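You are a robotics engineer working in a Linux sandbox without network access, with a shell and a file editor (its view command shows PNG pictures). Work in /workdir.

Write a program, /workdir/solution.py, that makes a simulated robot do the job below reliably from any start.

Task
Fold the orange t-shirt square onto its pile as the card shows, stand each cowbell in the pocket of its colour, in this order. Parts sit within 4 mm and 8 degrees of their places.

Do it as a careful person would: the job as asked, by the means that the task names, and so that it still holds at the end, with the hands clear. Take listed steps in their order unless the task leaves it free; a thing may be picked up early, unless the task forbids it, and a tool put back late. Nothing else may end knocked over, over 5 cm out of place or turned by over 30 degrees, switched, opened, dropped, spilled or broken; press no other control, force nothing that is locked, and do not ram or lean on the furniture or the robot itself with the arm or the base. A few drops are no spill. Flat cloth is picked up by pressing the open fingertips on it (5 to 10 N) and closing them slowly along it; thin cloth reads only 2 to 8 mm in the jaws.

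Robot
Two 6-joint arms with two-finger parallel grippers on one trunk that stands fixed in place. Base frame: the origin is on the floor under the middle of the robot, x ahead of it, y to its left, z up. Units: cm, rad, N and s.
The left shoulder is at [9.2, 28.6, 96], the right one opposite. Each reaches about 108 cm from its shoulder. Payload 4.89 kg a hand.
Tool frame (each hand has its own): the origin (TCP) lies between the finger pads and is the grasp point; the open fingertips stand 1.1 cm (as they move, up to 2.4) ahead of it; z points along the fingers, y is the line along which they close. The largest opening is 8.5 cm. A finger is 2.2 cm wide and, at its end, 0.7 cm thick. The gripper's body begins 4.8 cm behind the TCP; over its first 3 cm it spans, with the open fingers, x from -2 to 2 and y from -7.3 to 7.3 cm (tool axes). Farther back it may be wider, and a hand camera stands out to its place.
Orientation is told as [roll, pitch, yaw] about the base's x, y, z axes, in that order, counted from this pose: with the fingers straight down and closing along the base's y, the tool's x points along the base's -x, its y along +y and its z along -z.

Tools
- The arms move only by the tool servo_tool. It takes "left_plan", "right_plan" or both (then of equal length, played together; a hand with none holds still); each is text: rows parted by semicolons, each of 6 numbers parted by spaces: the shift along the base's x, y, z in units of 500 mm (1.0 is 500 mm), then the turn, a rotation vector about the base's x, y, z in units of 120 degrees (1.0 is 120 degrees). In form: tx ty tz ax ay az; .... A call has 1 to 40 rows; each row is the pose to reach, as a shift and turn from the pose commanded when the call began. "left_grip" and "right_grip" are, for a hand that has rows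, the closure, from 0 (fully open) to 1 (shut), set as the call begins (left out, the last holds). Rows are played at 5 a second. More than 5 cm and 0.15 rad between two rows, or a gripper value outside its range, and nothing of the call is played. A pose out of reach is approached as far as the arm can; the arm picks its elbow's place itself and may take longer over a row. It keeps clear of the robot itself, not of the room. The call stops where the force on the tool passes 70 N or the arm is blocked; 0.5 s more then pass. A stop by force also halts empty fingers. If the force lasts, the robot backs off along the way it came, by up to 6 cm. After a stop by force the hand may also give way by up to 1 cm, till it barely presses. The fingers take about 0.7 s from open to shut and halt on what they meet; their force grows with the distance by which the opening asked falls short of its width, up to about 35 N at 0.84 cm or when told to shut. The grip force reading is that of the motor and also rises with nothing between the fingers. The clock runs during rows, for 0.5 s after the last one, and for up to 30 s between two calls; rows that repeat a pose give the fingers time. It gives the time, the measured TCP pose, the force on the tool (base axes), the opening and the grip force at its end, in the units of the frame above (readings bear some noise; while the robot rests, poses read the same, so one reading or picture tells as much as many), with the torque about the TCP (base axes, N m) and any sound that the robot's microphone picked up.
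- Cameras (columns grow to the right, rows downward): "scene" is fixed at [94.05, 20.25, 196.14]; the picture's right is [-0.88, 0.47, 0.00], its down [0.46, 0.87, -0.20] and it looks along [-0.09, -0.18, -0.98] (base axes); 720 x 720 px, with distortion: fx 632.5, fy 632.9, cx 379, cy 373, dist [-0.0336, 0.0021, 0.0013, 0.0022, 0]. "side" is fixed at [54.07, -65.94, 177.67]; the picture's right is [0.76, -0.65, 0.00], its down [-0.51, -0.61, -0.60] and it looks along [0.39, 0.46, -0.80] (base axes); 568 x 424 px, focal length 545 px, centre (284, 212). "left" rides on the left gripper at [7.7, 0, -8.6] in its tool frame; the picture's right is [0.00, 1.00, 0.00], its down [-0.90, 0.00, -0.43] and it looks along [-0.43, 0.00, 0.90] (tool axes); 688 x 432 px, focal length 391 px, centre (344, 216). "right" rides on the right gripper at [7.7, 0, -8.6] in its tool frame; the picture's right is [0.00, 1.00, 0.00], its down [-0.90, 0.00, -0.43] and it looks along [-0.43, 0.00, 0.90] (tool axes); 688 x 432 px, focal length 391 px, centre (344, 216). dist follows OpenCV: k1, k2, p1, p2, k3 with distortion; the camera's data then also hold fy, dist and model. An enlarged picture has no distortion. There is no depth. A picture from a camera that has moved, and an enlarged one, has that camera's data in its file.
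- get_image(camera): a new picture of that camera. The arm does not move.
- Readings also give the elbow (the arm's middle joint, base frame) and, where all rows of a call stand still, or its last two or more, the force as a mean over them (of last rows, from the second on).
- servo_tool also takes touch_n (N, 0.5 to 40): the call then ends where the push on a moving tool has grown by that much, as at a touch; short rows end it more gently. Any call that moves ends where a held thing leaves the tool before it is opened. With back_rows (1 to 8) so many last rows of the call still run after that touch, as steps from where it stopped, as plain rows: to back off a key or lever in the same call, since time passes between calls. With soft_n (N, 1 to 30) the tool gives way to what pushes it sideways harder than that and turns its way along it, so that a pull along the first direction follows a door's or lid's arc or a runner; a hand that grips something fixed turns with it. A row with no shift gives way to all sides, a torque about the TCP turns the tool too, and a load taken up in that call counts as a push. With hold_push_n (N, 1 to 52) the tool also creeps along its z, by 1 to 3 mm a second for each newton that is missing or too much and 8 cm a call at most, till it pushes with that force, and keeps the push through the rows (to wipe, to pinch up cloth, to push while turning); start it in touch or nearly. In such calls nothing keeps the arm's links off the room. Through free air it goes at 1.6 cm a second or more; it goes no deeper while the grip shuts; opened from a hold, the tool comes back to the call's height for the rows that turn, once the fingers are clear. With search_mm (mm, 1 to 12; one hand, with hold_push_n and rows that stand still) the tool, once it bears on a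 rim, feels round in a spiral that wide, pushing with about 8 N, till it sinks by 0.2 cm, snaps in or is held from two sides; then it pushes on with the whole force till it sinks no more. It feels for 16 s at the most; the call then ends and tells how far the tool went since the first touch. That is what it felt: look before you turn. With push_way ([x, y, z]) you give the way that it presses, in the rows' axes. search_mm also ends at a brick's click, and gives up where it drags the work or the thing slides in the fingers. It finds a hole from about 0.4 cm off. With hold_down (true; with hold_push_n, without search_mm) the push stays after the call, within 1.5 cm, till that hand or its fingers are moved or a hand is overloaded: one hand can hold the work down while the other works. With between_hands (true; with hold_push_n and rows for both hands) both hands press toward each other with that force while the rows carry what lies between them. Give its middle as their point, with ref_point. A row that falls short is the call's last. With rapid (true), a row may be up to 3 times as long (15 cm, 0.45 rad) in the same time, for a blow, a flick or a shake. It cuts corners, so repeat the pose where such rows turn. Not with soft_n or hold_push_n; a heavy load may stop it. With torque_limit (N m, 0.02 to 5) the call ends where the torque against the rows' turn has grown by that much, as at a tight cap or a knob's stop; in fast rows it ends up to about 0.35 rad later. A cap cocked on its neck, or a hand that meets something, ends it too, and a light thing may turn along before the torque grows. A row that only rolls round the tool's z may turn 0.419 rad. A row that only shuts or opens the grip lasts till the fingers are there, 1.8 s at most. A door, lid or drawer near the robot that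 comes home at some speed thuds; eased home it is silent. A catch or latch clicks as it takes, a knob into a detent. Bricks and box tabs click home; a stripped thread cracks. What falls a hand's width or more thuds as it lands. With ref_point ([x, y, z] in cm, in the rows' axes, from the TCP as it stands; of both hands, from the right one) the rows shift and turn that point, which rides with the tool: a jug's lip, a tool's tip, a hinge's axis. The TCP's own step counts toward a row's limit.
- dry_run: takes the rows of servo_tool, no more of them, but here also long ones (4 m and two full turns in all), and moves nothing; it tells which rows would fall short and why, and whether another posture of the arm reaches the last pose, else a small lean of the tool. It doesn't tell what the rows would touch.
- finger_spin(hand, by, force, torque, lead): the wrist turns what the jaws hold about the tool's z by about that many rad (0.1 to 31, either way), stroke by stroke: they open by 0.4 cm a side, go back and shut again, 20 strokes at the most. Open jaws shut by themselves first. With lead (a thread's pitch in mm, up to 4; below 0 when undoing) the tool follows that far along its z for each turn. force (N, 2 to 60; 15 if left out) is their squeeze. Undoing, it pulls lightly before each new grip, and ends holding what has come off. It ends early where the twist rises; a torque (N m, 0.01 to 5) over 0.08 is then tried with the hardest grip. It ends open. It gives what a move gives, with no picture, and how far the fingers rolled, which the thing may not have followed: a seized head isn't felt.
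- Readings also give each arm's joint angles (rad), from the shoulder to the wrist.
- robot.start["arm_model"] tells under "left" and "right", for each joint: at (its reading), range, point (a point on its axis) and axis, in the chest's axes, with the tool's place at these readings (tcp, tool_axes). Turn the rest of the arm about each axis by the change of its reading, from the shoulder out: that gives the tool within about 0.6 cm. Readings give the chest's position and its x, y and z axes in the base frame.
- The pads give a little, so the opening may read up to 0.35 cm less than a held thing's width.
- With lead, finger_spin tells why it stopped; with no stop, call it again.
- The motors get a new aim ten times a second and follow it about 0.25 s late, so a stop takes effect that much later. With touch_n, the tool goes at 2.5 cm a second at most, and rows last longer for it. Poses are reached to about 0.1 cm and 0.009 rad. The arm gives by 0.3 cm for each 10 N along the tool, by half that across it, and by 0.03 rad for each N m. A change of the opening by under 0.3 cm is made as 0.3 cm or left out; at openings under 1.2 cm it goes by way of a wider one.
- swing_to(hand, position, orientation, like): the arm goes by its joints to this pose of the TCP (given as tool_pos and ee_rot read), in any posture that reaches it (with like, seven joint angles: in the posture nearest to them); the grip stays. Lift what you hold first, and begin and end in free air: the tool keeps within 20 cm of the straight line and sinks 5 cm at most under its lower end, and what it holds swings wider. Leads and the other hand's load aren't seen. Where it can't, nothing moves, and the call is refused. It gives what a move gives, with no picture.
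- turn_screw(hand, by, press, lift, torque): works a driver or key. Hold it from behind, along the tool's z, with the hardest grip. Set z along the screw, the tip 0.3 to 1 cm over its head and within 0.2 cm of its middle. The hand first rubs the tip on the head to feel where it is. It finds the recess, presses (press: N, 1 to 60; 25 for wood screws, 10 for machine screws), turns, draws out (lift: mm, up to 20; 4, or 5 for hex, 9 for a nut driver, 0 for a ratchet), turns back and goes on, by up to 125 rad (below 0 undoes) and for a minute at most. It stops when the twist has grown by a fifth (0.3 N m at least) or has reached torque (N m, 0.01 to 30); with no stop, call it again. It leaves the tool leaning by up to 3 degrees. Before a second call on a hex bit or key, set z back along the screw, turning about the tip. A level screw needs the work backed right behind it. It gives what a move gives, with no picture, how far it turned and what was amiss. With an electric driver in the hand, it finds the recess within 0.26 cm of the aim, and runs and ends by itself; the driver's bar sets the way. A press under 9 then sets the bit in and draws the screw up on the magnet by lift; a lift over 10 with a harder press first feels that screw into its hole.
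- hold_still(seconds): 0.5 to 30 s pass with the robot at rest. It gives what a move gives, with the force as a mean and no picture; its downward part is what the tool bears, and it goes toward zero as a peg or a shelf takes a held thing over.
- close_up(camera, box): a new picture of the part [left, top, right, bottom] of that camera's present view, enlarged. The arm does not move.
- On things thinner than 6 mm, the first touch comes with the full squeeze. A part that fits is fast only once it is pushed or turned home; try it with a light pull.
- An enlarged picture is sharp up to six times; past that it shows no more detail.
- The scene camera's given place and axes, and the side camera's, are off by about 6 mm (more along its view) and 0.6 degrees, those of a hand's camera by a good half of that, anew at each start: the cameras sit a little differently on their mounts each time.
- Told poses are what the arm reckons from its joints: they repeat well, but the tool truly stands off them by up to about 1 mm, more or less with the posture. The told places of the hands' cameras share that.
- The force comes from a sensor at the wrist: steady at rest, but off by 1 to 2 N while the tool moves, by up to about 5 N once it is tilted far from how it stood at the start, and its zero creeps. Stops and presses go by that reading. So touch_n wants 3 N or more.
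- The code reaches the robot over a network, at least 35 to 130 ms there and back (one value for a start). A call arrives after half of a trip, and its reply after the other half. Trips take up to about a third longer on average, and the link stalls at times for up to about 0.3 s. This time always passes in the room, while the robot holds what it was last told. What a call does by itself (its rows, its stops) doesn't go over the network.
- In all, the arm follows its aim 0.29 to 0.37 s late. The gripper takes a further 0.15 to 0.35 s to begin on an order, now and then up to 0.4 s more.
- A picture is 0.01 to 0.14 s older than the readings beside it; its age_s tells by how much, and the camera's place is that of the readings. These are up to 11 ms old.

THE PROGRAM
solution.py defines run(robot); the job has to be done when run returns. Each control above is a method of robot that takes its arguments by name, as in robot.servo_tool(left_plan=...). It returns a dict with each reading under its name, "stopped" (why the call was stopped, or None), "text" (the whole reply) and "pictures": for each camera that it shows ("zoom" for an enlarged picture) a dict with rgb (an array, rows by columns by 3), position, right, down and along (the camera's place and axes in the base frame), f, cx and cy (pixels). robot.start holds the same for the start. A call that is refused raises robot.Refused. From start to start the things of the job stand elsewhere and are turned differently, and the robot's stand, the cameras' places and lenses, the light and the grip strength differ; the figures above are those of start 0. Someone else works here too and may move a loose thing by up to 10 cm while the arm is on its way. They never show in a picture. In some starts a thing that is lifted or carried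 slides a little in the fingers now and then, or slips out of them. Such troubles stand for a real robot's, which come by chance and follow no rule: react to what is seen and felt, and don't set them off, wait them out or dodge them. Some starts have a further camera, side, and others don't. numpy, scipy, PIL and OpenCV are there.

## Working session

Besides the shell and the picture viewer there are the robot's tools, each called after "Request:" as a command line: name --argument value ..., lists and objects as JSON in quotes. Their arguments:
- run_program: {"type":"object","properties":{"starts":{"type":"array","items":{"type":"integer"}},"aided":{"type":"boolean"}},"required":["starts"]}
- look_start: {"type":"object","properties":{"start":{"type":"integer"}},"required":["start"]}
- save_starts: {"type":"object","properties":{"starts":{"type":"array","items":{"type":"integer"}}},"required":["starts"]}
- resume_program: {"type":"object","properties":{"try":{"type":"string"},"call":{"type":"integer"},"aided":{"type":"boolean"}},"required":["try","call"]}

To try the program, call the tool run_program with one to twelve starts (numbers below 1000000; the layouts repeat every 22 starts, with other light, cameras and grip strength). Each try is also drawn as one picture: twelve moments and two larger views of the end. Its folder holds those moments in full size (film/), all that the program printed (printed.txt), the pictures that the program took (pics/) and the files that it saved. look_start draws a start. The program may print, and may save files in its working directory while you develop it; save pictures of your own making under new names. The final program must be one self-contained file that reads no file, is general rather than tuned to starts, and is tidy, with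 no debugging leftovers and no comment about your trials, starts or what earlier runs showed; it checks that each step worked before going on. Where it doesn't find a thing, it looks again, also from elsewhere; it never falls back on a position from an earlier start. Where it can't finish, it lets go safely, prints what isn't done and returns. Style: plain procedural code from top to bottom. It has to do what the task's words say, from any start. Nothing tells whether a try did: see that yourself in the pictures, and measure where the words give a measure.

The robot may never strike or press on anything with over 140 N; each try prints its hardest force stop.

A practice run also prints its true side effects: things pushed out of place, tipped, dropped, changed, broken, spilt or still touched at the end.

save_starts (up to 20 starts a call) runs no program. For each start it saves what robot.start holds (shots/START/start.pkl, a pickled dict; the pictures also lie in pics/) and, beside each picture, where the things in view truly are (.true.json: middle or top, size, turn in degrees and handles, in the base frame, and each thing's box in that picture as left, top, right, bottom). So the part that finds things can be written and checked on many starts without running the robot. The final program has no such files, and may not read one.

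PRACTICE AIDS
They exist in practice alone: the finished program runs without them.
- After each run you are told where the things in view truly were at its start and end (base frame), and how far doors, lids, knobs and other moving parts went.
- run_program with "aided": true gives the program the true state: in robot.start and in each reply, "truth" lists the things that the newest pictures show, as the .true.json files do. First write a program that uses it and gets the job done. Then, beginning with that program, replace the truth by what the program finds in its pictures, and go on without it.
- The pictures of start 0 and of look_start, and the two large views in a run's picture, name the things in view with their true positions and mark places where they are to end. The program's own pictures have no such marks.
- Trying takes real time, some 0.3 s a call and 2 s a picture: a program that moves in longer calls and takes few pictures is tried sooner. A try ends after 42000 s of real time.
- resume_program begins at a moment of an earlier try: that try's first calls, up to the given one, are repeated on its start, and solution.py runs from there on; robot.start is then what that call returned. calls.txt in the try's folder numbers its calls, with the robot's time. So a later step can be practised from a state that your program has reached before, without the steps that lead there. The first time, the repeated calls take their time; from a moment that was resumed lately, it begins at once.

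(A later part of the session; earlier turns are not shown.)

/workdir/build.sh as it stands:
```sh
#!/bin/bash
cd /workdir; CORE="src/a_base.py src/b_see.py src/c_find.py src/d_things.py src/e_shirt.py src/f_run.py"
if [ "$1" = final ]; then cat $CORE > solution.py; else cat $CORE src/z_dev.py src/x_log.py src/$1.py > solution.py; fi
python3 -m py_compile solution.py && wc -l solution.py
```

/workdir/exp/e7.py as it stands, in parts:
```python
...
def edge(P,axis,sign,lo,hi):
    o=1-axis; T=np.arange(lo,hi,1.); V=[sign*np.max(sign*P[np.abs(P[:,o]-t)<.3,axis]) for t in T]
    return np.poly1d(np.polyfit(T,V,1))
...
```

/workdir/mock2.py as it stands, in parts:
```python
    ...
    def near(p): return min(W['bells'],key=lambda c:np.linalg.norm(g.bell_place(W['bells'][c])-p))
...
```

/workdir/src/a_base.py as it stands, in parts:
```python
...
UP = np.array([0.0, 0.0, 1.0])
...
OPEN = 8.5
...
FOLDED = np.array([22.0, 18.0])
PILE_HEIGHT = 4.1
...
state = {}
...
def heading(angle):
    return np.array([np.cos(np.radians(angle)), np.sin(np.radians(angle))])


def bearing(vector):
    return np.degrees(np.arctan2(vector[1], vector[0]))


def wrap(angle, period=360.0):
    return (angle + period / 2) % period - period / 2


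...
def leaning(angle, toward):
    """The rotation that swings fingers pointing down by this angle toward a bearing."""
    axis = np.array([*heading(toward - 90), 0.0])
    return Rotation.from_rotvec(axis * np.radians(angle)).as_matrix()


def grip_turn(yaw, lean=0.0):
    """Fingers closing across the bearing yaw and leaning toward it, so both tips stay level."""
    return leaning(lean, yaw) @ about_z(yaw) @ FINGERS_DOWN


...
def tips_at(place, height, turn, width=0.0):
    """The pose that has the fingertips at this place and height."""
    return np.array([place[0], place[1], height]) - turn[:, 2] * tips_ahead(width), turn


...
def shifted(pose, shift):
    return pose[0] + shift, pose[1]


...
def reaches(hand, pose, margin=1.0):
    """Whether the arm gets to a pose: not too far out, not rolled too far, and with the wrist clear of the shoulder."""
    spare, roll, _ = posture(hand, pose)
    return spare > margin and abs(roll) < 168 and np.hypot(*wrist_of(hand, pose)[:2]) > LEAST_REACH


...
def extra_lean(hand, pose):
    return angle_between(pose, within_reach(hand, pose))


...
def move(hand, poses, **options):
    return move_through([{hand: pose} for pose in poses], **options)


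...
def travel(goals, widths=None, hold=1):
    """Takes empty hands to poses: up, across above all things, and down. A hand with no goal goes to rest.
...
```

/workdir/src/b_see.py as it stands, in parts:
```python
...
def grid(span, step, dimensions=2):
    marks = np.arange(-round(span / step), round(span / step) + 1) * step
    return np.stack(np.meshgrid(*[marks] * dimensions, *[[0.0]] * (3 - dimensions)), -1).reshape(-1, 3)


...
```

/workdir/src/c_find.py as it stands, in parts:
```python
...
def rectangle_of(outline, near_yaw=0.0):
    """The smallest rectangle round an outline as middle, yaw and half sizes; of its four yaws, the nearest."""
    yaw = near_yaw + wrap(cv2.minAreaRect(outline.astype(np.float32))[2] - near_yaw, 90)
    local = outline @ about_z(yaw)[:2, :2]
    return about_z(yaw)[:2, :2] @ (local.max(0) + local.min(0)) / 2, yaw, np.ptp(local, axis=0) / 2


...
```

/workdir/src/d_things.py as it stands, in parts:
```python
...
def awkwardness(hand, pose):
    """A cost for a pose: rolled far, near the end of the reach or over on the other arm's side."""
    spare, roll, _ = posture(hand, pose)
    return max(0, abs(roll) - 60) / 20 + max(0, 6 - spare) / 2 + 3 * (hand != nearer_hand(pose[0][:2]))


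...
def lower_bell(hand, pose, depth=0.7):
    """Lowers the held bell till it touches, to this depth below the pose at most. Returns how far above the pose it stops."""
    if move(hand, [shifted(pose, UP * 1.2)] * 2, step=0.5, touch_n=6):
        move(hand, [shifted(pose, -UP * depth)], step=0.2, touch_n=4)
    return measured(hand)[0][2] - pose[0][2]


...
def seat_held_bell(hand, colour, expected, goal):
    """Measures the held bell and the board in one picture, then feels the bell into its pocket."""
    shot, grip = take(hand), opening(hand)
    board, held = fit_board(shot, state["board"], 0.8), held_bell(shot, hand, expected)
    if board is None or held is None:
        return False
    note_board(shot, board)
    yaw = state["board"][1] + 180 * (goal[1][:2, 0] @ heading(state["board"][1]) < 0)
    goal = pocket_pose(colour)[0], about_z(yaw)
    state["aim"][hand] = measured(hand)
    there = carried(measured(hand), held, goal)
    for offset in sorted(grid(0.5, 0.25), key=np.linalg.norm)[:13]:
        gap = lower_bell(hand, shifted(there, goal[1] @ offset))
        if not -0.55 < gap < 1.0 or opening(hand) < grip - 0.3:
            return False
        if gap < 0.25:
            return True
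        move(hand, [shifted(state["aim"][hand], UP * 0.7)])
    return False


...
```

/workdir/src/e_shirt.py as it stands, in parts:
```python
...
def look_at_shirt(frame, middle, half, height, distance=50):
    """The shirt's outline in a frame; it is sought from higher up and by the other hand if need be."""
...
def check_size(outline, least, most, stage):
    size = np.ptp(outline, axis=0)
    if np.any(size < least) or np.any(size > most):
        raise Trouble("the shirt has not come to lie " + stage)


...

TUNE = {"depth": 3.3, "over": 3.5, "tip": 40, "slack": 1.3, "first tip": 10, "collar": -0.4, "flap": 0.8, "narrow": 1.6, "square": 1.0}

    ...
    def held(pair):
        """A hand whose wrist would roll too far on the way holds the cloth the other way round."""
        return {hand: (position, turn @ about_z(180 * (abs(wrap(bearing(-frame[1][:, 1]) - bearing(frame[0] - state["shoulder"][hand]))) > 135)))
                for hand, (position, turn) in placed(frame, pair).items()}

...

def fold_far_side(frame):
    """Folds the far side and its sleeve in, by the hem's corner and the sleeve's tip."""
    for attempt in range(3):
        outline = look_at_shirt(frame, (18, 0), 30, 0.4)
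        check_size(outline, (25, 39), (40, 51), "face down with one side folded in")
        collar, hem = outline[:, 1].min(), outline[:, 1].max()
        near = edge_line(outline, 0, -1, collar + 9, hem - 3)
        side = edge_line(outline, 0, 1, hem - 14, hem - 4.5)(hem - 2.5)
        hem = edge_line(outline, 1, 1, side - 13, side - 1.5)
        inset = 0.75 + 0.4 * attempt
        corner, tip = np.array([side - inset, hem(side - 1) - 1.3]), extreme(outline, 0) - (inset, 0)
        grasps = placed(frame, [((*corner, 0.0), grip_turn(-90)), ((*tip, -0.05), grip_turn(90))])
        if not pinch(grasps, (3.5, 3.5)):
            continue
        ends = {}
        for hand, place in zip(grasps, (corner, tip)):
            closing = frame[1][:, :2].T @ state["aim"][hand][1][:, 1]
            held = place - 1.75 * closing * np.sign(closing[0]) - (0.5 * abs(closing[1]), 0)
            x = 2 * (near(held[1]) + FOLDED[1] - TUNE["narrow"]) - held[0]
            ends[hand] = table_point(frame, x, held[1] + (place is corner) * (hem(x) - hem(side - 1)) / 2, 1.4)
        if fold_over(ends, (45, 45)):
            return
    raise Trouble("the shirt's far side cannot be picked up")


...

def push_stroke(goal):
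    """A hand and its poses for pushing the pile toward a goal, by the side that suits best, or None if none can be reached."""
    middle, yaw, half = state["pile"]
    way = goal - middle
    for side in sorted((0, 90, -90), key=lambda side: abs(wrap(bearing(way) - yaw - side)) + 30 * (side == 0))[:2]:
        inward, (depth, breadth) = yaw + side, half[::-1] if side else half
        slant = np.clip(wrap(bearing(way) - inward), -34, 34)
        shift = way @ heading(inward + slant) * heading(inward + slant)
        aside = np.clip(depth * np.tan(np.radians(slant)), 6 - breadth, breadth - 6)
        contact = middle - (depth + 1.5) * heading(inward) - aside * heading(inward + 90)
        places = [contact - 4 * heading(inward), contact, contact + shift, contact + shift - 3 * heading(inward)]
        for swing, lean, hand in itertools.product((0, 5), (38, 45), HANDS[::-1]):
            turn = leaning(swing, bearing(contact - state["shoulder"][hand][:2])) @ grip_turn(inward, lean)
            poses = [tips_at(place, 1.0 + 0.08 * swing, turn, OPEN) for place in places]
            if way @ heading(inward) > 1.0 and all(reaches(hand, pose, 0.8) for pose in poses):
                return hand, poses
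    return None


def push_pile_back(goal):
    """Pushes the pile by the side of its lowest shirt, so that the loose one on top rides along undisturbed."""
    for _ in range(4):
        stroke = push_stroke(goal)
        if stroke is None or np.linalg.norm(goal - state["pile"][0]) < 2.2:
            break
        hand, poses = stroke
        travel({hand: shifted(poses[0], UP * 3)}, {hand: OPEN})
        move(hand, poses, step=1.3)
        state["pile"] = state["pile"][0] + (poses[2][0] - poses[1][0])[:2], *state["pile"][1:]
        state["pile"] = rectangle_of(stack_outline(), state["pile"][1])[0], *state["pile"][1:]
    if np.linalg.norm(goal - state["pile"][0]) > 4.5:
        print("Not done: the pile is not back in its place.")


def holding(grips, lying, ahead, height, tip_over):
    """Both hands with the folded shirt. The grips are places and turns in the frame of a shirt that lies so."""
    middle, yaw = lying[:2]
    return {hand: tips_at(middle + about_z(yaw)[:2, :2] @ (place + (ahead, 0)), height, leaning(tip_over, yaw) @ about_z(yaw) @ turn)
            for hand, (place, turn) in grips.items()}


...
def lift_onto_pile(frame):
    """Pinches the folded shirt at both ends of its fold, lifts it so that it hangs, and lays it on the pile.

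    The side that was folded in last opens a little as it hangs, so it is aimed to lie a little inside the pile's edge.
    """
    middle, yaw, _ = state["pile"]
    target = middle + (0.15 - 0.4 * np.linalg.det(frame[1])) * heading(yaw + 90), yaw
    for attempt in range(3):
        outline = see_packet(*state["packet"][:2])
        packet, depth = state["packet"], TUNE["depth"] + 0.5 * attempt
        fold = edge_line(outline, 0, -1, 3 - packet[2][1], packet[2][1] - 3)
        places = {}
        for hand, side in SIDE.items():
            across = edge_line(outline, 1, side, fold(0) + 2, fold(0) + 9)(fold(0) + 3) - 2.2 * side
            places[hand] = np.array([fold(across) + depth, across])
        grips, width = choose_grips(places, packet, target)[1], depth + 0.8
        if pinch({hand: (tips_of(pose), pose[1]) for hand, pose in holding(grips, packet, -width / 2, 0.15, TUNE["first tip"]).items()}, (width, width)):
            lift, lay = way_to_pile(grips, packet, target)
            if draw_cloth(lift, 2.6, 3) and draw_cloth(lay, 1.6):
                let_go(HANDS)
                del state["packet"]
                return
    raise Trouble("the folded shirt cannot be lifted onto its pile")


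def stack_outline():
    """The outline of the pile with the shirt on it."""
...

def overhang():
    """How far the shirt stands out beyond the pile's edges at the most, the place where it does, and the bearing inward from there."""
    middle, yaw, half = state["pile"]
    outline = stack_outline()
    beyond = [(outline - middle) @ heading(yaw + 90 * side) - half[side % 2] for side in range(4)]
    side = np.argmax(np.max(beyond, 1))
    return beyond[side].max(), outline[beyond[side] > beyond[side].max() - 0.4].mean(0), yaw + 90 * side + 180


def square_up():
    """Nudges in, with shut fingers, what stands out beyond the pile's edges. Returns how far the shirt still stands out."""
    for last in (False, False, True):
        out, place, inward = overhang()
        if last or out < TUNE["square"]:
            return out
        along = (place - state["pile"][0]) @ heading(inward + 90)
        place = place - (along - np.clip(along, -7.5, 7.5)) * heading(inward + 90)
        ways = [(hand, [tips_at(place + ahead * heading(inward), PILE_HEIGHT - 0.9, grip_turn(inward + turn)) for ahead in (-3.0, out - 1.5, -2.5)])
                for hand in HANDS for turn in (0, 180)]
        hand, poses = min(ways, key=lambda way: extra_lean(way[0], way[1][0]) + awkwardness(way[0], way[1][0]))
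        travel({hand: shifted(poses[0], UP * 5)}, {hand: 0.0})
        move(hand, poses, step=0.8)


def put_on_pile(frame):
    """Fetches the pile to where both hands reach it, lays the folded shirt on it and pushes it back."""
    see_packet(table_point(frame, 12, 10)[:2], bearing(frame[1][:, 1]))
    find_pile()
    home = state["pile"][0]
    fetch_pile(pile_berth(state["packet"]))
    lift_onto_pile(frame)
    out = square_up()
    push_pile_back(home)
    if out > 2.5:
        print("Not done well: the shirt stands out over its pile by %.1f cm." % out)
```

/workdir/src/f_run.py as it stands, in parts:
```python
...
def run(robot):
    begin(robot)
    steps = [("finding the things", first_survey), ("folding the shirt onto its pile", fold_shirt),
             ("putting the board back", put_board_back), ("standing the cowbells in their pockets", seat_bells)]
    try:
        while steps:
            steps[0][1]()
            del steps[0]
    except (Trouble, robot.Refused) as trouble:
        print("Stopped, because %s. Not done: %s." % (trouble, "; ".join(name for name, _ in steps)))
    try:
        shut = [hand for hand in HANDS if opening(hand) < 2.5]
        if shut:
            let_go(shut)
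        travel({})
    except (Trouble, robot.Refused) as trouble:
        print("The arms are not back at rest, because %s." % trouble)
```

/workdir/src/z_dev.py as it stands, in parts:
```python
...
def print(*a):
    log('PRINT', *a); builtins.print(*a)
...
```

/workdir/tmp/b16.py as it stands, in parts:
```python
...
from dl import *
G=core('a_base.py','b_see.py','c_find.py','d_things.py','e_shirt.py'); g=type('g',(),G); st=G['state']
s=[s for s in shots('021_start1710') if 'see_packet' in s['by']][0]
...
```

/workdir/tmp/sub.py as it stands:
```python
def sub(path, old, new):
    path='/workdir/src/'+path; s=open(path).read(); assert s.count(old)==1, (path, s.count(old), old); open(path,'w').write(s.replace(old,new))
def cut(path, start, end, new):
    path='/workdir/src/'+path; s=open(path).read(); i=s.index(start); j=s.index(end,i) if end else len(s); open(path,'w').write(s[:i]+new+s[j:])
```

```bash
cd /workdir && rm -rf old/src_023 && cp -r src old/src_023 && cat > tmp/ed.py <<'E'
from sub import *
f='e_shirt.py'
sub(f,'''def fold_far_side(frame):
    """Folds the far side and its sleeve in, by the hem's corner and the sleeve's tip."""
    for attempt in range(3):
        outline = look_at_shirt(frame, (18, 0), 30, 0.4)
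        check_size(outline, (25, 39), (40, 51), "face down with one side folded in")''','''def fold_far_side(frame, front):
    """Folds the far side and its sleeve in, by the hem's corner and the sleeve's tip.

    The strip is made narrower than the pile, because the cloth springs open a little as it is handled.
    """
    for attempt in range(3):
        outline = look_at_shirt(frame, (front + 13.5, 0), 30, 0.4)
        check_size(outline, (23, 39), (40, 51), "face down with one side folded in")''')
sub(f,'''        for hand, place in zip(grasps, (corner, tip)):
''','''        for hand, place, width in zip(grasps, (corner, tip), FOLDED[1] - np.array(TUNE["narrow"])):
''')
sub(f,'x = 2 * (near(held[1]) + FOLDED[1] - TUNE["narrow"]) - held[0]','x = 2 * (near(held[1]) + width) - held[0]')
sub(f,'"collar": -0.4, "flap": 0.8, "narrow": 1.6, "square": 1.0}','"collar": -0.7, "flap": 0.8, "narrow": (2.2, 1.9), "square": 1.5}')
sub(f,'''    The side that was folded in last opens a little as it hangs, so it is aimed to lie a little inside the pile's edge.
''','''    The side that was folded in first opens a little as it hangs, so it is aimed to lie a little inside the pile's edge.
''')
sub(f,'(0.15 - 0.4 * np.linalg.det(frame[1]))','(0.15 - 0.6 * np.linalg.det(frame[1]))')
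cut(f,'def push_stroke(goal):','def holding(','''def push_stroke(goal):
    """A hand and its poses for pushing the pile toward a goal, by the side that suits best, or None if none can be reached.

    The fingertips skim the table, so that they don't ride up on the pile's soft edge.
    """
    middle, yaw, half = state["pile"]
    way = (goal - middle) / np.ceil(np.linalg.norm(goal - middle) / 33)
    for side in sorted((0, 90, -90), key=lambda side: abs(wrap(bearing(way) - yaw - side)) + 30 * (side == 0))[:2]:
        inward, (depth, breadth) = yaw + side, half[::-1] if side else half
        slant = np.clip(wrap(bearing(way) - inward), -34, 34)
        shift = way @ heading(inward + slant) * heading(inward + slant)
        aside = np.clip(depth * np.tan(np.radians(slant)), 6 - breadth, breadth - 6)
        contact = middle - (depth + 1.2) * heading(inward) - aside * heading(inward + 90)
        places = [contact - 4.3 * heading(inward), contact, contact + shift, contact + shift - 3 * heading(inward)]
        for swing, lean, hand in itertools.product((0, 5), (28, 34, 40, 45), HANDS[::-1]):
            turn = leaning(swing, bearing(contact - state["shoulder"][hand][:2])) @ grip_turn(inward, lean)
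            poses = [tips_at(place, 0.1 + 0.018 * lean + 0.08 * swing, turn, OPEN) for place in places]
            if way @ heading(inward) > 1.0 and all(reaches(hand, pose, 0.8) for pose in poses):
                return hand, poses
    return None


def push_pile_back(goal):
    """Pushes the pile by the side of its lowest shirt, so that the loose one on top rides along undisturbed."""
    for _ in range(6):
        stroke = push_stroke(goal)
        if stroke is None or np.linalg.norm(goal - state["pile"][0]) < 1.4:
            break
        hand, poses = stroke
        travel({hand: shifted(poses[0], UP * 3)}, {hand: OPEN})
        move(hand, poses, step=1.3)
        state["pile"] = state["pile"][0] + (poses[2][0] - poses[1][0])[:2], *state["pile"][1:]
        state["pile"] = rectangle_of(stack_outline(), state["pile"][1])[0], *state["pile"][1:]
    if np.linalg.norm(goal - state["pile"][0]) > 4.5:
        print("Not done: the pile is not back in its place.")


''')
cut(f,'def overhang():','def put_on_pile(','''def overhang():
    """How far the shirt stands out beyond a long side of the pile, the place where it does, and the bearing inward from there."""
    middle, yaw, half = state["pile"]
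    outline = stack_outline()
    aside = (outline - middle) @ heading(yaw + 90)
    side = np.sign(aside.max() + aside.min())
    return np.abs(aside).max() - half[1], outline[side * aside > np.abs(aside).max() - 0.4].mean(0), yaw - 90 * side


def square_up():
    """Nudges in, with shut fingers, what stands out at the pile's sides. Returns how far the shirt still stands out."""
    for last in (False, False, True):
        out, place, inward = overhang()
        if last or out < TUNE["square"]:
            return out
        along = (place - state["pile"][0]) @ heading(inward + 90)
        place = place - (along - np.clip(along, -7.5, 7.5)) * heading(inward + 90)
        ways = [(hand, [tips_at(place + ahead * heading(inward), PILE_HEIGHT - 0.9, grip_turn(inward + turn)) for ahead in (-3.0, out - 1.5, -2.5)])
                for hand in HANDS for turn in (0, 180)]
        hand, poses = min(ways, key=lambda way: extra_lean(way[0], way[1][0]) + awkwardness(way[0], way[1][0]))
        travel({hand: shifted(poses[0], UP * 5)}, {hand: 0.0})
        move(hand, poses, step=0.8)


''')
sub('f_run.py','fold_far_side(frame)','fold_far_side(frame, front)')
sub('d_things.py','''    for offset in sorted(grid(0.5, 0.25), key=np.linalg.norm)[:13]:
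        gap = lower_bell(hand, shifted(there, goal[1] @ offset))''','''    for attempt in range(20):
        gap = lower_bell(hand, shifted(there, np.append(0.11 * np.sqrt(attempt) * heading(137.5 * attempt), 0)))''')
E
PYTHONPATH=tmp python3 tmp/ed.py && cat par.sh && ./par.sh $(seq 0 21) 2>&1 | sed -E 's/^(== [0-9]+).*(PILE|GRIPS strain)/\1 \2/' | cut -c1-230
```

```text
#!/bin/bash
# parallel mock audit: ./par.sh [flags] -- layouts
cd /workdir; F=(); while [[ "$1" == -* ]]; do F+=("$1"); shift; done
for k in "$@"; do echo $k; done | xargs -P $(nproc) -I{} sh -c "python3 mock2.py ${F[*]} {} > tmp/mock_{}.txt 2>&1"
for k in "$@"; do cat tmp/mock_$k.txt; done
== 0 GRIPS strain 1.6 pile [14.0, -85.0] 14 l lean 36 cam 90 r lean 0 cam 90 Pl37/r9 X0/0 X0/0 PUSH[5.0, -14.0] r27 board go si re gr bl 
core:1823: RuntimeWarning: Mean of empty slice.
numpy/_core/_methods.py:136: RuntimeWarning: invalid value encountered in divide
  ret = um.true_divide(
== 1 GRIPS strain 0.9 pile [14.0, -78.0] -8 l lean 36 cam 90 r lean 0 cam 90 Pl37/r9 X0/0 X0/0 PUSH[5.0, -14.0] r27 board go si re gr bl 
== 2 GRIPS strain 0.9 pile [11.0, -71.0] -1 l lean 36 cam 90 r lean 0 cam 90 Pl37/r9 X0/0 X0/0 PUSH[4.0, -23.0] r27 board go si re gr bl 
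== 3 GRIPS strain 1.4 pile [11.0, -67.0] -7 l lean 36 cam -90 r lean 0 cam -90 Pl37/r9 X0/0 X0/0 PUSH[5.0, -30.0] r27 board go si re gr bl 
== 4 GRIPS strain 5.0 pile [10.0, -68.0] -2 l lean 36 cam 90 r lean 0 cam 90 Pl37/r9 X0/6 X0/0 PUSH[6.0, -16.0] r27 PUSH[6.0, -16.0] r27 board go si re gr bl 
core:1823: RuntimeWarning: Mean of empty slice.
numpy/_core/_methods.py:136: RuntimeWarning: invalid value encountered in divide
  ret = um.true_divide(
core:1684: RuntimeWarning: invalid value encountered in divide
== 5 GRIPS strain 0.6 pile [15.0, -97.0] 9 l lean 23 cam 90 r lean 0 cam -90 Pl25/r9 X0/0 X0/0 go si re gr bl 
core:1823: RuntimeWarning: Mean of empty slice.
numpy/_core/_methods.py:136: RuntimeWarning: invalid value encountered in divide
  ret = um.true_divide(
core:1684: RuntimeWarning: invalid value encountered in divide
== 6 GRIPS strain 1.2 pile [18.0, -92.0] 15 l lean 36 cam 90 r lean 0 cam 90 Pl37/r9 X0/0 X0/0 board go si re gr bl 
== 7 GRIPS strain 0.9 pile [12.0, -71.0] -22 l lean 36 cam 90 r lean 0 cam 90 Pl37/r9 X0/0 X0/0 PUSH[5.0, -25.0] r27 board go si re gr bl 
== 8 GRIPS strain 0.9 pile [12.0, -66.0] -32 l lean 23 cam 90 r lean 12 cam 90 Pl25/r15 X0/0 X0/0 PUSH[1.0, -23.0] r27 PUSH[7.0, 3.0] r27 PUSH[0.0, -3.0] r27 board go si re gr bl 
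== 9 GRIPS strain 2.8 pile [9.0, -69.0] 0 l lean 36 cam 90 r lean 0 cam 90 Pl37/r9 X0/4 X0/0 PUSH[9.0, -32.0] r27 board go si re gr bl 
== 10 GRIPS strain 0.9 pile [12.0, -60.0] -24 l lean 23 cam 90 r lean 12 cam 90 Pl25/r15 X0/0 X0/0 PUSH[5.0, -28.0] r27 board go si re gr bl 
core:1823: RuntimeWarning: Mean of empty slice.
numpy/_core/_methods.py:136: RuntimeWarning: invalid value encountered in divide
  ret = um.true_divide(
== 11 GRIPS strain 0.9 pile [12.0, -79.0] -9 l lean 36 cam 90 r lean 0 cam 90 Pl37/r9 X0/0 X0/0 PUSH[4.0, -25.0] r27 board go si re gr bl 
== 12 GRIPS strain 0.9 pile [12.0, -62.0] -22 l lean 23 cam 90 r lean 12 cam 90 Pl25/r15 X0/0 X0/0 PUSH[4.0, -16.0] r27 PUSH[4.0, -16.0] r27 board go si re gr bl 
core:1684: RuntimeWarning: invalid value encountered in divide
== 13 GRIPS strain 14.7 pile [12.0, -76.0] 20 l lean 36 cam 90 r lean 0 cam 90 Pl37/r9 X0/0 X22/0 PUSH[10.0, -12.0] r27 board go si re gr bl 
      139 move_through:273<draw_cloth:1407<w:48<spread_shirt:1553 ['left trunk 32']
core:1684: RuntimeWarning: invalid value encountered in divide
== 14 GRIPS strain 2.9 pile [10.0, -80.0] 5 l lean 36 cam -90 r lean -9 cam -90 Pl37/r14 X0/4 X0/2 PUSH[10.0, -4.0] r27 board go si re gr bl 
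core:1823: RuntimeWarning: Mean of empty slice.
numpy/_core/_methods.py:136: RuntimeWarning: invalid value encountered in divide
  ret = um.true_divide(
core:1684: RuntimeWarning: invalid value encountered in divide
== 15 GRIPS strain 1.0 pile [13.0, -82.0] 0 l lean 36 cam 90 r lean 0 cam 90 Pl37/r9 X0/0 X0/0 PUSH[5.0, -21.0] r27 board go si re gr bl 
core:1823: RuntimeWarning: Mean of empty slice.
numpy/_core/_methods.py:136: RuntimeWarning: invalid value encountered in divide
  ret = um.true_divide(
core:1684: RuntimeWarning: invalid value encountered in divide
== 16 GRIPS strain 1.3 pile [36.0, -38.0] 0 l lean 36 cam 90 r lean 0 cam 90 Pl37/r9 X0/0 X0/0 PUSH[-8.0, -25.0] r27 PUSH[-8.0, -25.0] r27 board go si re gr bl 
== 17 GRIPS strain 0.6 pile [9.0, -66.0] 0 l lean 23 cam 90 r lean 0 cam -90 Pl25/r9 X0/0 X0/0 PUSH[11.0, -29.0] r39 board go si re gr bl 
      209 move_through:273<press_and_slide:1445<w:48<fetch_pile:1671 ['right low -2.4']
      211 move_through:273<press_and_slide:1448<w:48<fetch_pile:1671 ['right low -2.4']
      213 move_through:273<press_and_slide:1449<w:48<fetch_pile:1671 ['right low -0.4']
== 18 GRIPS strain 0.9 pile [12.0, -72.0] 0 l lean 36 cam 90 r lean 0 cam 90 Pl37/r9 X0/0 X0/0 PUSH[7.0, -21.0] r27 board go si re gr bl 
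== 19 GRIPS strain 2.6 pile [13.0, -67.0] 29 l lean 36 cam 90 r lean 0 cam 90 Pl37/r9 X0/2 X0/0 PUSH[5.0, -28.0] r27 board go si re gr bl 
== 20 GRIPS strain 0.9 pile [12.0, -66.0] -6 l lean 36 cam 90 r lean 0 cam 90 Pl37/r9 X0/0 X0/0 PUSH[11.0, -23.0] r27 board go si re gr bl 
core:1684: RuntimeWarning: invalid value encountered in divide
== 21 GRIPS strain 0.9 pile [12.0, -72.0] 0 l lean 36 cam 90 r lean 0 cam 90 Pl37/r9 X0/0 X0/0 PUSH[6.0, -19.0] r27 board go si re gr bl 
```

```bash
cd /workdir && cat > tmp/ed.py <<'E'
from sub import *
f='e_shirt.py'
sub(f,'np.ceil(np.linalg.norm(goal - middle) / 33)','(1 + np.linalg.norm(goal - middle) // 33)')
sub(f,'side = np.sign(aside.max() + aside.min())','side = np.copysign(1, aside.max() + aside.min())')
sub('f_run.py','''    except (Trouble, robot.Refused) as trouble:
        print("Stopped''','''    except Exception as trouble:
        print("Stopped''')
E
PYTHONPATH=tmp python3 tmp/ed.py && ./par.sh -d 16 5 | cut -c1-200 && ./build.sh x_full
```

```text
== 16 sim 544 s, 433 calls, cpu 19: line 44.0 m1 front 0.6 s4.2 go si re gr bl board HEAP[20. 41.] Pl15/r15 X2/0 Pl32/r12 X20/0 X0/0 X6/0 Pl0>9,0/r0 X0/0 Pl38/r10>7,0 X0/0 PILE[16.0, 51.0] GRIPS strai
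== 5 sim 334 s, 281 calls, cpu 11: line -58.3 m1 front 2.6 s0.1 si re Pl15/r15 X0/0 Pl32/r12 X0/0 X0/0 X0/0 Pl0/r0 X0/0 Pl10>7,0/r38 X0/0 GRIPS strain 0.6 pile [15.0, -97.0] 9 l lean 23 cam 90 r lean 
2087 solution.py
```

Request:
run_program --starts '[1776,1798,1774,1796,1771,1793,1763,1773,1777,1768,1772,1760]' --aided true

```text
start 1776: the program ran to its end; ended at 702 s after 291 calls; force stops 0; side effects: none; picture: runs/024_start1776/film.png
truly, at the start (base frame, cm): orange t-shirt middle [76.6, -74.6, 77.5], its own corners (two of the hem, then the upper outer ends) [[73.4, -77.8, 74.3], [77.0, -75.8, 74.1], [84.7, -77.4, 74.1], [68.8, -67.7, 74.1]], the middle of its top edge [80.0, -70.1, 74.6], 21% lying open; prize board middle [60.2, -31.5, 75.2], turned -128.0 degrees; gold cowbell middle [58.7, -62.6, 76.9], turned 71.0 degrees; silver cowbell middle [40.9, -45.3, 76.9], turned 114.0 degrees; red cowbell middle [61.7, -53.8, 76.9], turned -160.0 degrees; green cowbell middle [44.5, -28.5, 76.9], turned 168.0 degrees; blue cowbell middle [50.2, -45.2, 76.9], turned -121.0 degrees
truly, at the end (base frame, cm): orange t-shirt middle [97.9, -88.2, 79.4], its own corners (two of the hem, then the upper outer ends) [[104.5, -78.6, 79.1], [107.6, -81.3, 79.2], [95.7, -86.9, 79.4], [93.4, -83.7, 81.1]], the middle of its top edge [103.5, -79.7, 79.1], 27% lying open; prize board middle [60.2, -31.3, 75.2], turned -128.0 degrees; gold cowbell middle [51.7, -24.6, 78.7], turned 52.0 degrees; silver cowbell middle [55.8, -28.0, 78.7], turned 52.0 degrees; red cowbell middle [60.2, -31.3, 78.7], turned -128.0 degrees; green cowbell middle [64.5, -34.5, 78.7], turned 52.0 degrees; blue cowbell middle [68.8, -37.9, 78.7],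 turned -127.0 degrees
Not done: the pile is not back in its place.

start 1798: the program ran to its end; ended at 652 s after 256 calls; force stops 0; side effects: prize pile was pushed out of place; picture: runs/024_start1798/film.png
truly, at the start (base frame, cm): orange t-shirt middle [76.6, -74.6, 77.5], its own corners (two of the hem, then the upper outer ends) [[73.4, -77.8, 74.3], [77.0, -75.8, 74.1], [84.7, -77.4, 74.1], [68.8, -67.7, 74.1]], the middle of its top edge [80.0, -70.1, 74.6], 21% lying open; prize board middle [60.2, -31.5, 75.2], turned -128.0 degrees; gold cowbell middle [58.7, -62.6, 76.9], turned 71.0 degrees; silver cowbell middle [40.9, -45.3, 76.9], turned 114.0 degrees; red cowbell middle [61.7, -53.8, 76.9], turned -160.0 degrees; green cowbell middle [44.5, -28.5, 76.9], turned 168.0 degrees; blue cowbell middle [50.2, -45.2, 76.9], turned -121.0 degrees
truly, at the end (base frame, cm): orange t-shirt middle [98.3, -86.4, 79.4], its own corners (two of the hem, then the upper outer ends) [[102.3, -76.3, 79.0], [106.2, -78.7, 79.3], [95.7, -85.6, 79.2], [95.1, -80.0, 80.8]], the middle of its top edge [105.0, -78.6, 79.2], 27% lying open; prize board middle [60.4, -31.6, 75.2], turned -129.0 degrees; gold cowbell middle [52.1, -25.0, 78.7], turned 51.0 degrees; silver cowbell middle [56.1, -28.3, 78.7], turned 51.0 degrees; red cowbell middle [60.4, -31.6, 78.7], turned -129.0 degrees; green cowbell middle [64.7, -35.0, 78.7], turned 51.0 degrees; blue cowbell middle [68.9, -38.4, 78.7], turned -129.0 degrees
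Not done: the pile is not back in its place.

start 1774: the program ran to its end; ended at 756 s after 321 calls; force stops 0; side effects: none; picture: runs/024_start1774/film.png
truly, at the start (base frame, cm): orange t-shirt middle [77.0, 26.1, 77.5], its own corners (two of the hem, then the upper outer ends) [[75.5, 21.8, 74.3], [77.8, 25.2, 74.1], [85.4, 27.1, 74.1], [66.8, 28.7, 74.1]], the middle of its top edge [78.0, 31.6, 74.6], 20% lying open; prize board middle [42.4, 54.4, 75.2], turned 45.0 degrees; gold cowbell middle [42.5, 35.9, 76.9], turned 78.0 degrees; silver cowbell middle [51.3, 62.9, 76.9], turned 27.0 degrees; red cowbell middle [56.7, 34.7, 76.9], turned -162.0 degrees; green cowbell middle [33.9, 48.6, 76.9], turned -80.0 degrees; blue cowbell middle [61.9, 41.6, 76.9], turned -4.0 degrees
truly, at the end (base frame, cm): orange t-shirt middle [91.2, 7.3, 79.7], its own corners (two of the hem, then the upper outer ends) [[97.5, 18.4, 79.6], [101.4, 15.1, 79.4], [95.0, 6.2, 81.0], [88.2, 3.0, 79.4]], the middle of its top edge [98.3, 13.4, 80.3], 26% lying open; prize board middle [42.2, 54.3, 75.2], turned 47.0 degrees; gold cowbell middle [50.0, 46.7, 78.7], turned 47.0 degrees; silver cowbell middle [46.0, 50.5, 78.7], turned -134.0 degrees; red cowbell middle [42.1, 54.2, 78.7], turned -133.0 degrees; green cowbell middle [38.2, 58.0, 78.7], turned -134.0 degrees; blue cowbell middle [34.2, 61.7, 78.7], turned 47.0 degrees

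start 1796: the program ran to its end; ended at 751 s after 296 calls; force stops 1, the hardest at 70 N; side effects: none; picture: runs/024_start1796/film.png
truly, at the start (base frame, cm): orange t-shirt middle [77.0, 26.1, 77.5], its own corners (two of the hem, then the upper outer ends) [[75.5, 21.8, 74.3], [77.8, 25.2, 74.1], [85.4, 27.1, 74.1], [66.8, 28.7, 74.1]], the middle of its top edge [78.0, 31.6, 74.6], 20% lying open; prize board middle [42.4, 54.4, 75.2], turned 45.0 degrees; gold cowbell middle [42.5, 35.9, 76.9], turned 78.0 degrees; silver cowbell middle [51.3, 62.9, 76.9], turned 27.0 degrees; red cowbell middle [56.7, 34.7, 76.9], turned -162.0 degrees; green cowbell middle [33.9, 48.6, 76.9], turned -80.0 degrees; blue cowbell middle [61.9, 41.6, 76.9], turned -4.0 degrees
truly, at the end (base frame, cm): orange t-shirt middle [91.3, 8.3, 79.7], its own corners (two of the hem, then the upper outer ends) [[97.1, 17.8, 78.7], [98.3, 17.2, 78.6], [92.4, 5.0, 80.9], [88.7, 8.3, 78.6]], the middle of its top edge [99.5, 14.9, 80.4], 25% lying open; prize board middle [42.2, 54.3, 75.2], turned 46.0 degrees; gold cowbell middle [50.0, 46.8, 78.7], turned 46.0 degrees; silver cowbell middle [46.2, 50.6, 78.7], turned -135.0 degrees; red cowbell middle [42.2, 54.3, 78.7], turned -134.0 degrees; green cowbell middle [38.4, 58.1, 78.7], turned -135.0 degrees; blue cowbell middle [34.6, 61.8, 78.7], turned -134.0 degrees

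start 1771: the program ran to its end; ended at 534 s after 198 calls; force stops 0; side effects: none; picture: runs/024_start1771/film.png
truly, at the start (base frame, cm): orange t-shirt middle [74.0, -27.4, 77.5], its own corners (two of the hem, then the upper outer ends) [[69.6, -26.1, 74.3], [73.1, -28.3, 74.1], [75.4, -35.8, 74.1], [76.2, -17.2, 74.1]], the middle of its top edge [79.5, -28.1, 74.6], 20% lying open; prize board middle [71.0, 12.0, 75.2], turned -73.0 degrees; gold cowbell middle [63.2, 29.5, 76.9], turned 68.0 degrees; silver cowbell middle [70.1, 27.2, 76.9], turned -133.0 degrees; red cowbell middle [61.3, -4.4, 76.9], turned 77.0 degrees; green cowbell middle [56.5, 25.9, 76.9], turned 53.0 degrees; blue cowbell middle [55.5, -5.0, 76.9], turned -75.0 degrees
truly, at the end (base frame, cm): orange t-shirt middle [66.3, -63.1, 79.5], its own corners (two of the hem, then the upper outer ends) [[77.3, -64.7, 78.7], [76.1, -69.1, 79.1], [65.7, -60.8, 79.7], [69.9, -58.0, 81.5]], the middle of its top edge [76.9, -65.1, 79.2], 27% lying open; prize board middle [71.0, 12.0, 75.2], turned -73.0 degrees; gold cowbell middle [60.6, 8.8, 78.7], turned 107.0 degrees; silver cowbell middle [65.9, 10.4, 78.7], turned -73.0 degrees; red cowbell middle [71.0, 11.9, 78.7], turned 108.0 degrees; green cowbell middle [76.1, 13.5, 78.7], turned 107.0 degrees; blue cowbell middle [81.1, 15.3, 78.7], turned -72.0 degrees; folded orange t-shirt middle [67.7, -62.9, 77.1], turned -99.0 degrees; folded orange t-shirt middle [68.8, -63.3, 75.0], turned -101.0 degrees

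start 1793: the program ran to its end; ended at 561 s after 217 calls; force stops 0; side effects: none; picture: runs/024_start1793/film.png
truly, at the start (base frame, cm): orange t-shirt middle [74.0, -27.4, 77.5], its own corners (two of the hem, then the upper outer ends) [[69.6, -26.1, 74.3], [73.1, -28.3, 74.1], [75.4, -35.8, 74.1], [76.2, -17.2, 74.1]], the middle of its top edge [79.5, -28.1, 74.6], 20% lying open; prize board middle [71.0, 12.0, 75.2], turned -73.0 degrees; gold cowbell middle [63.2, 29.5, 76.9], turned 68.0 degrees; silver cowbell middle [70.1, 27.2, 76.9], turned -133.0 degrees; red cowbell middle [61.3, -4.4, 76.9], turned 77.0 degrees; green cowbell middle [56.5, 25.9, 76.9], turned 53.0 degrees; blue cowbell middle [55.5, -5.0, 76.9], turned -75.0 degrees
truly, at the end (base frame, cm): orange t-shirt middle [66.3, -64.3, 79.6], its own corners (two of the hem, then the upper outer ends) [[77.6, -66.4, 79.8], [77.5, -69.7, 79.3], [59.3, -64.9, 78.8], [69.9, -60.4, 81.2]], the middle of its top edge [75.7, -67.7, 79.7], 27% lying open; prize board middle [71.0, 11.8, 75.2], turned -74.0 degrees; gold cowbell middle [60.7, 8.6, 78.7], turned 106.0 degrees; silver cowbell middle [65.8, 10.3, 78.7], turned -73.0 degrees; red cowbell middle [71.1, 11.8, 78.7], turned 106.0 degrees; green cowbell middle [76.2, 13.3, 78.7], turned 107.0 degrees; blue cowbell middle [81.2, 14.9, 78.7], turned -74.0 degrees; folded orange t-shirt middle [67.4, -63.5, 77.1], turned -99.0 degrees; folded orange t-shirt middle [68.5, -63.9, 75.0], turned -101.0 degrees

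start 1763: the program ran to its end; ended at 640 s after 246 calls; force stops 0; side effects: none; picture: runs/024_start1763/film.png
truly, at the start (base frame, cm): orange t-shirt middle [91.6, -12.9, 77.5], its own corners (two of the hem, then the upper outer ends) [[88.0, -15.8, 74.3], [91.8, -14.2, 74.1], [99.2, -16.6, 74.1], [84.4, -5.3, 74.1]], the middle of its top edge [95.3, -8.9, 74.6], 21% lying open; prize board middle [63.4, 14.3, 75.2], turned 58.0 degrees; gold cowbell middle [57.7, 5.3, 76.9], turned -94.0 degrees; silver cowbell middle [52.7, 9.4, 76.9], turned 0.0 degrees; red cowbell middle [75.4, -0.1, 76.9], turned -14.0 degrees; green cowbell middle [50.5, 27.1, 76.9], turned -87.0 degrees; blue cowbell middle [63.0, -7.8, 76.9], turned 117.0 degrees
truly, at the end (base frame, cm): orange t-shirt middle [108.9, -44.6, 79.6], its own corners (two of the hem, then the upper outer ends) [[117.3, -36.4, 79.2], [120.1, -40.4, 79.1], [111.9, -47.1, 80.7], [100.7, -41.4, 79.1]], the middle of its top edge [117.1, -38.7, 79.4], 26% lying open; prize board middle [63.4, 14.5, 75.2], turned 58.0 degrees; gold cowbell middle [72.5, 8.9, 78.7], turned -121.0 degrees; silver cowbell middle [68.0, 11.7, 78.7], turned -121.0 degrees; red cowbell middle [63.5, 14.4, 78.7], turned -121.0 degrees; green cowbell middle [58.8, 17.3, 78.7], turned -121.0 degrees; blue cowbell middle [54.2, 20.0, 78.7], turned 59.0 degrees

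start 1773: the program ran to its end; ended at 708 s after 289 calls; force stops 0; side effects: none; picture: runs/024_start1773/film.png
truly, at the start (base frame, cm): orange t-shirt middle [87.7, -16.1, 77.5], its own corners (two of the hem, then the upper outer ends) [[84.4, -19.3, 74.3], [88.0, -17.4, 74.1], [95.7, -19.2, 74.1], [80.0, -9.0, 74.1]], the middle of its top edge [91.2, -11.8, 74.7], 21% lying open; prize board middle [48.7, 16.9, 75.2], turned 140.0 degrees; gold cowbell middle [65.8, -3.4, 76.9], turned -101.0 degrees; silver cowbell middle [37.3, 20.0, 76.9], turned 57.0 degrees; red cowbell middle [62.8, 16.5, 76.9], turned -99.0 degrees; green cowbell middle [46.7, 0.4, 76.9], turned 129.0 degrees; blue cowbell middle [73.6, -1.2, 76.9], turned -50.0 degrees
truly, at the end (base frame, cm): orange t-shirt middle [103.5, -34.2, 79.6], its own corners (two of the hem, then the upper outer ends) [[104.7, -21.4, 78.2], [108.4, -25.4, 78.8], [105.2, -35.5, 80.4], [104.3, -28.7, 78.7]], the middle of its top edge [108.9, -25.9, 80.4], 29% lying open; prize board middle [48.8, 16.8, 75.2], turned 140.0 degrees; gold cowbell middle [55.8, 25.2, 78.7], turned -40.0 degrees; silver cowbell middle [52.3, 21.0, 78.7], turned 141.0 degrees; red cowbell middle [48.8, 16.8, 78.7], turned -40.0 degrees; green cowbell middle [45.3, 12.6, 78.7], turned 140.0 degrees; blue cowbell middle [41.7, 8.6, 78.7], turned -39.0 degrees

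start 1777: the program ran to its end; ended at 827 s after 312 calls; force stops 0; side effects: none; picture: runs/024_start1777/film.png
truly, at the start (base frame, cm): orange t-shirt middle [90.0, -23.0, 77.5], its own corners (two of the hem, then the upper outer ends) [[88.4, -27.4, 74.3], [90.9, -24.0, 74.1], [98.5, -22.3, 74.1], [80.0, -20.1, 74.1]], the middle of its top edge [91.2, -17.6, 74.7], 20% lying open; prize board middle [52.9, 13.9, 75.2], turned 46.0 degrees; gold cowbell middle [66.7, -5.9, 76.9], turned -97.0 degrees; silver cowbell middle [61.0, 23.2, 76.9], turned -155.0 degrees; red cowbell middle [58.8, -5.5, 76.9], turned 153.0 degrees; green cowbell middle [75.8, 5.5, 76.9], turned -53.0 degrees; blue cowbell middle [47.0, 8.2, 76.9], turned 43.0 degrees
truly, at the end (base frame, cm): orange t-shirt middle [107.6, -40.1, 79.7], its own corners (two of the hem, then the upper outer ends) [[113.1, -28.9, 79.6], [118.3, -33.2, 79.6], [108.1, -40.6, 80.6], [109.7, -35.8, 78.7]], the middle of its top edge [116.3, -36.2, 80.8], 26% lying open; prize board middle [52.7, 14.1, 75.2], turned 46.0 degrees; gold cowbell middle [60.6, 6.6, 78.7], turned -134.0 degrees; silver cowbell middle [56.7, 10.4, 78.7], turned 45.0 degrees; red cowbell middle [52.8, 14.1, 78.7], turned 46.0 degrees; green cowbell middle [48.9, 17.8, 78.7], turned -134.0 degrees; blue cowbell middle [44.9, 21.6, 78.7], turned 46.0 degrees

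start 1768: the program ran to its end; ended at 549 s after 214 calls; force stops 0; side effects: none; picture: runs/024_start1768/film.png
truly, at the start (base frame, cm): orange t-shirt middle [64.6, -19.6, 77.5], its own corners (two of the hem, then the upper outer ends) [[60.1, -20.9, 74.3], [64.3, -20.9, 74.1], [70.2, -26.0, 74.1], [61.0, -9.8, 74.1]], the middle of its top edge [69.6, -17.4, 74.6], 21% lying open; prize board middle [83.6, 5.0, 75.2], turned 177.0 degrees; gold cowbell middle [63.2, 13.1, 76.9], turned 7.0 degrees; silver cowbell middle [66.1, 29.5, 76.9], turned -151.0 degrees; red cowbell middle [66.7, 6.0, 76.9], turned -137.0 degrees; green cowbell middle [59.1, 25.0, 76.9], turned 136.0 degrees; blue cowbell middle [65.5, 35.7, 76.9], turned 121.0 degrees; folded orange t-shirt middle [71.9, -50.5, 77.1], turned -119.0 degrees; folded orange t-shirt middle [72.8, -50.1, 75.0], turned -122.0 degrees
truly, at the end (base frame, cm): orange t-shirt middle [70.2, -49.9, 79.6], its own corners (two of the hem, then the upper outer ends) [[80.2, -54.7, 78.8], [78.8, -58.0, 79.3], [66.7, -47.7, 80.1], [74.8, -48.9, 81.4]], the middle of its top edge [78.0, -56.3, 79.3], 26% lying open; prize board middle [83.3, 4.9, 75.2], turned 177.0 degrees; gold cowbell middle [83.8, 15.6, 78.7], turned -3.0 degrees; silver cowbell middle [83.6, 10.3, 78.7], turned 177.0 degrees; red cowbell middle [83.4, 5.0, 78.7], turned -3.0 degrees; green cowbell middle [83.0, -0.5, 78.7], turned 177.0 degrees; blue cowbell middle [82.8, -5.8, 78.7], turned -3.0 degrees; folded orange t-shirt middle [70.6, -50.6, 77.1], turned -122.0 degrees; folded orange t-shirt middle [71.2, -50.4, 75.0], turned -124.0 degrees

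start 1772: the program ran to its end; ended at 554 s after 210 calls; force stops 0; side effects: none; picture: runs/024_start1772/film.png
truly, at the start (base frame, cm): orange t-shirt middle [66.1, -28.8, 77.5], its own corners (two of the hem, then the upper outer ends) [[62.0, -30.9, 74.3], [66.0, -30.1, 74.1], [72.8, -34.1, 74.1], [60.8, -19.8, 74.1]], the middle of its top edge [70.6, -25.7, 74.6], 21% lying open; prize board middle [77.4, -4.0, 75.2], turned 11.0 degrees; gold cowbell middle [62.3, 14.1, 76.9], turned 153.0 degrees; silver cowbell middle [79.6, 21.4, 76.9], turned 158.0 degrees; red cowbell middle [66.9, -8.0, 76.9], turned -66.0 degrees; green cowbell middle [62.0, 27.1, 76.9], turned 126.0 degrees; blue cowbell middle [68.6, 16.7, 76.9], turned -30.0 degrees; folded orange t-shirt middle [72.7, -65.0, 77.1], turned -109.0 degrees; folded orange t-shirt middle [73.6, -64.7, 75.0], turned -112.0 degrees
truly, at the end (base frame, cm): orange t-shirt middle [70.7, -64.0, 79.4], its own corners (two of the hem, then the upper outer ends) [[82.4, -66.5, 79.6], [80.9, -70.4, 79.3], [70.6, -62.3, 78.9], [73.2, -59.3, 80.5]], the middle of its top edge [80.6, -66.9, 79.2], 28% lying open; prize board middle [77.3, -3.8, 75.2], turned 12.0 degrees; gold cowbell middle [79.6, -14.5, 78.7], turned 12.0 degrees; silver cowbell middle [78.4, -9.1, 78.7], turned 11.0 degrees; red cowbell middle [77.4, -3.9, 78.7], turned -168.0 degrees; green cowbell middle [76.2, 1.4, 78.7], turned 12.0 degrees; blue cowbell middle [75.1, 6.7, 78.7], turned -168.0 degrees; folded orange t-shirt middle [71.6, -64.6, 77.1], turned -108.0 degrees; folded orange t-shirt middle [72.4, -64.4, 75.0], turned -111.0 degrees

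start 1760: the program ran to its end; ended at 644 s after 295 calls; force stops 0; side effects: none; picture: runs/024_start1760/film.png
truly, at the start (base frame, cm): orange t-shirt middle [86.2, -13.4, 77.5], its own corners (two of the hem, then the upper outer ends) [[81.6, -12.6, 74.3], [85.3, -14.4, 74.1], [88.3, -21.7, 74.1], [87.4, -3.0, 74.1]], the middle of its top edge [91.7, -13.7, 74.7], 21% lying open; prize board middle [76.4, 27.4, 75.2], turned 11.0 degrees; gold cowbell middle [78.5, 1.9, 76.9], turned -111.0 degrees; silver cowbell middle [86.3, 19.3, 76.9], turned 32.0 degrees; red cowbell middle [66.8, 16.7, 76.9], turned 55.0 degrees; green cowbell middle [65.8, 28.0, 76.9], turned 83.0 degrees; blue cowbell middle [88.4, 44.9, 76.9], turned 5.0 degrees
truly, at the end (base frame, cm): orange t-shirt middle [82.4, -49.3, 79.4], its own corners (two of the hem, then the upper outer ends) [[92.8, -45.6, 79.4], [93.3, -47.9, 79.1], [82.7, -47.6, 79.4], [83.5, -44.9, 80.9]], the middle of its top edge [92.4, -46.8, 79.7], 27% lying open; prize board middle [76.1, 27.2, 75.2], turned 11.0 degrees; gold cowbell middle [78.0, 16.5, 78.7], turned -169.0 degrees; silver cowbell middle [77.1, 21.9, 78.7], turned 10.0 degrees; red cowbell middle [76.1, 27.1, 78.7], turned 10.0 degrees; green cowbell middle [75.1, 32.4, 78.7], turned 11.0 degrees; blue cowbell middle [74.1, 37.8, 78.7], turned 10.0 degrees; folded orange t-shirt middle [83.1, -49.7, 77.1], turned -75.0 degrees; folded orange t-shirt middle [84.1, -48.5, 75.0], turned -78.0 degrees
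```

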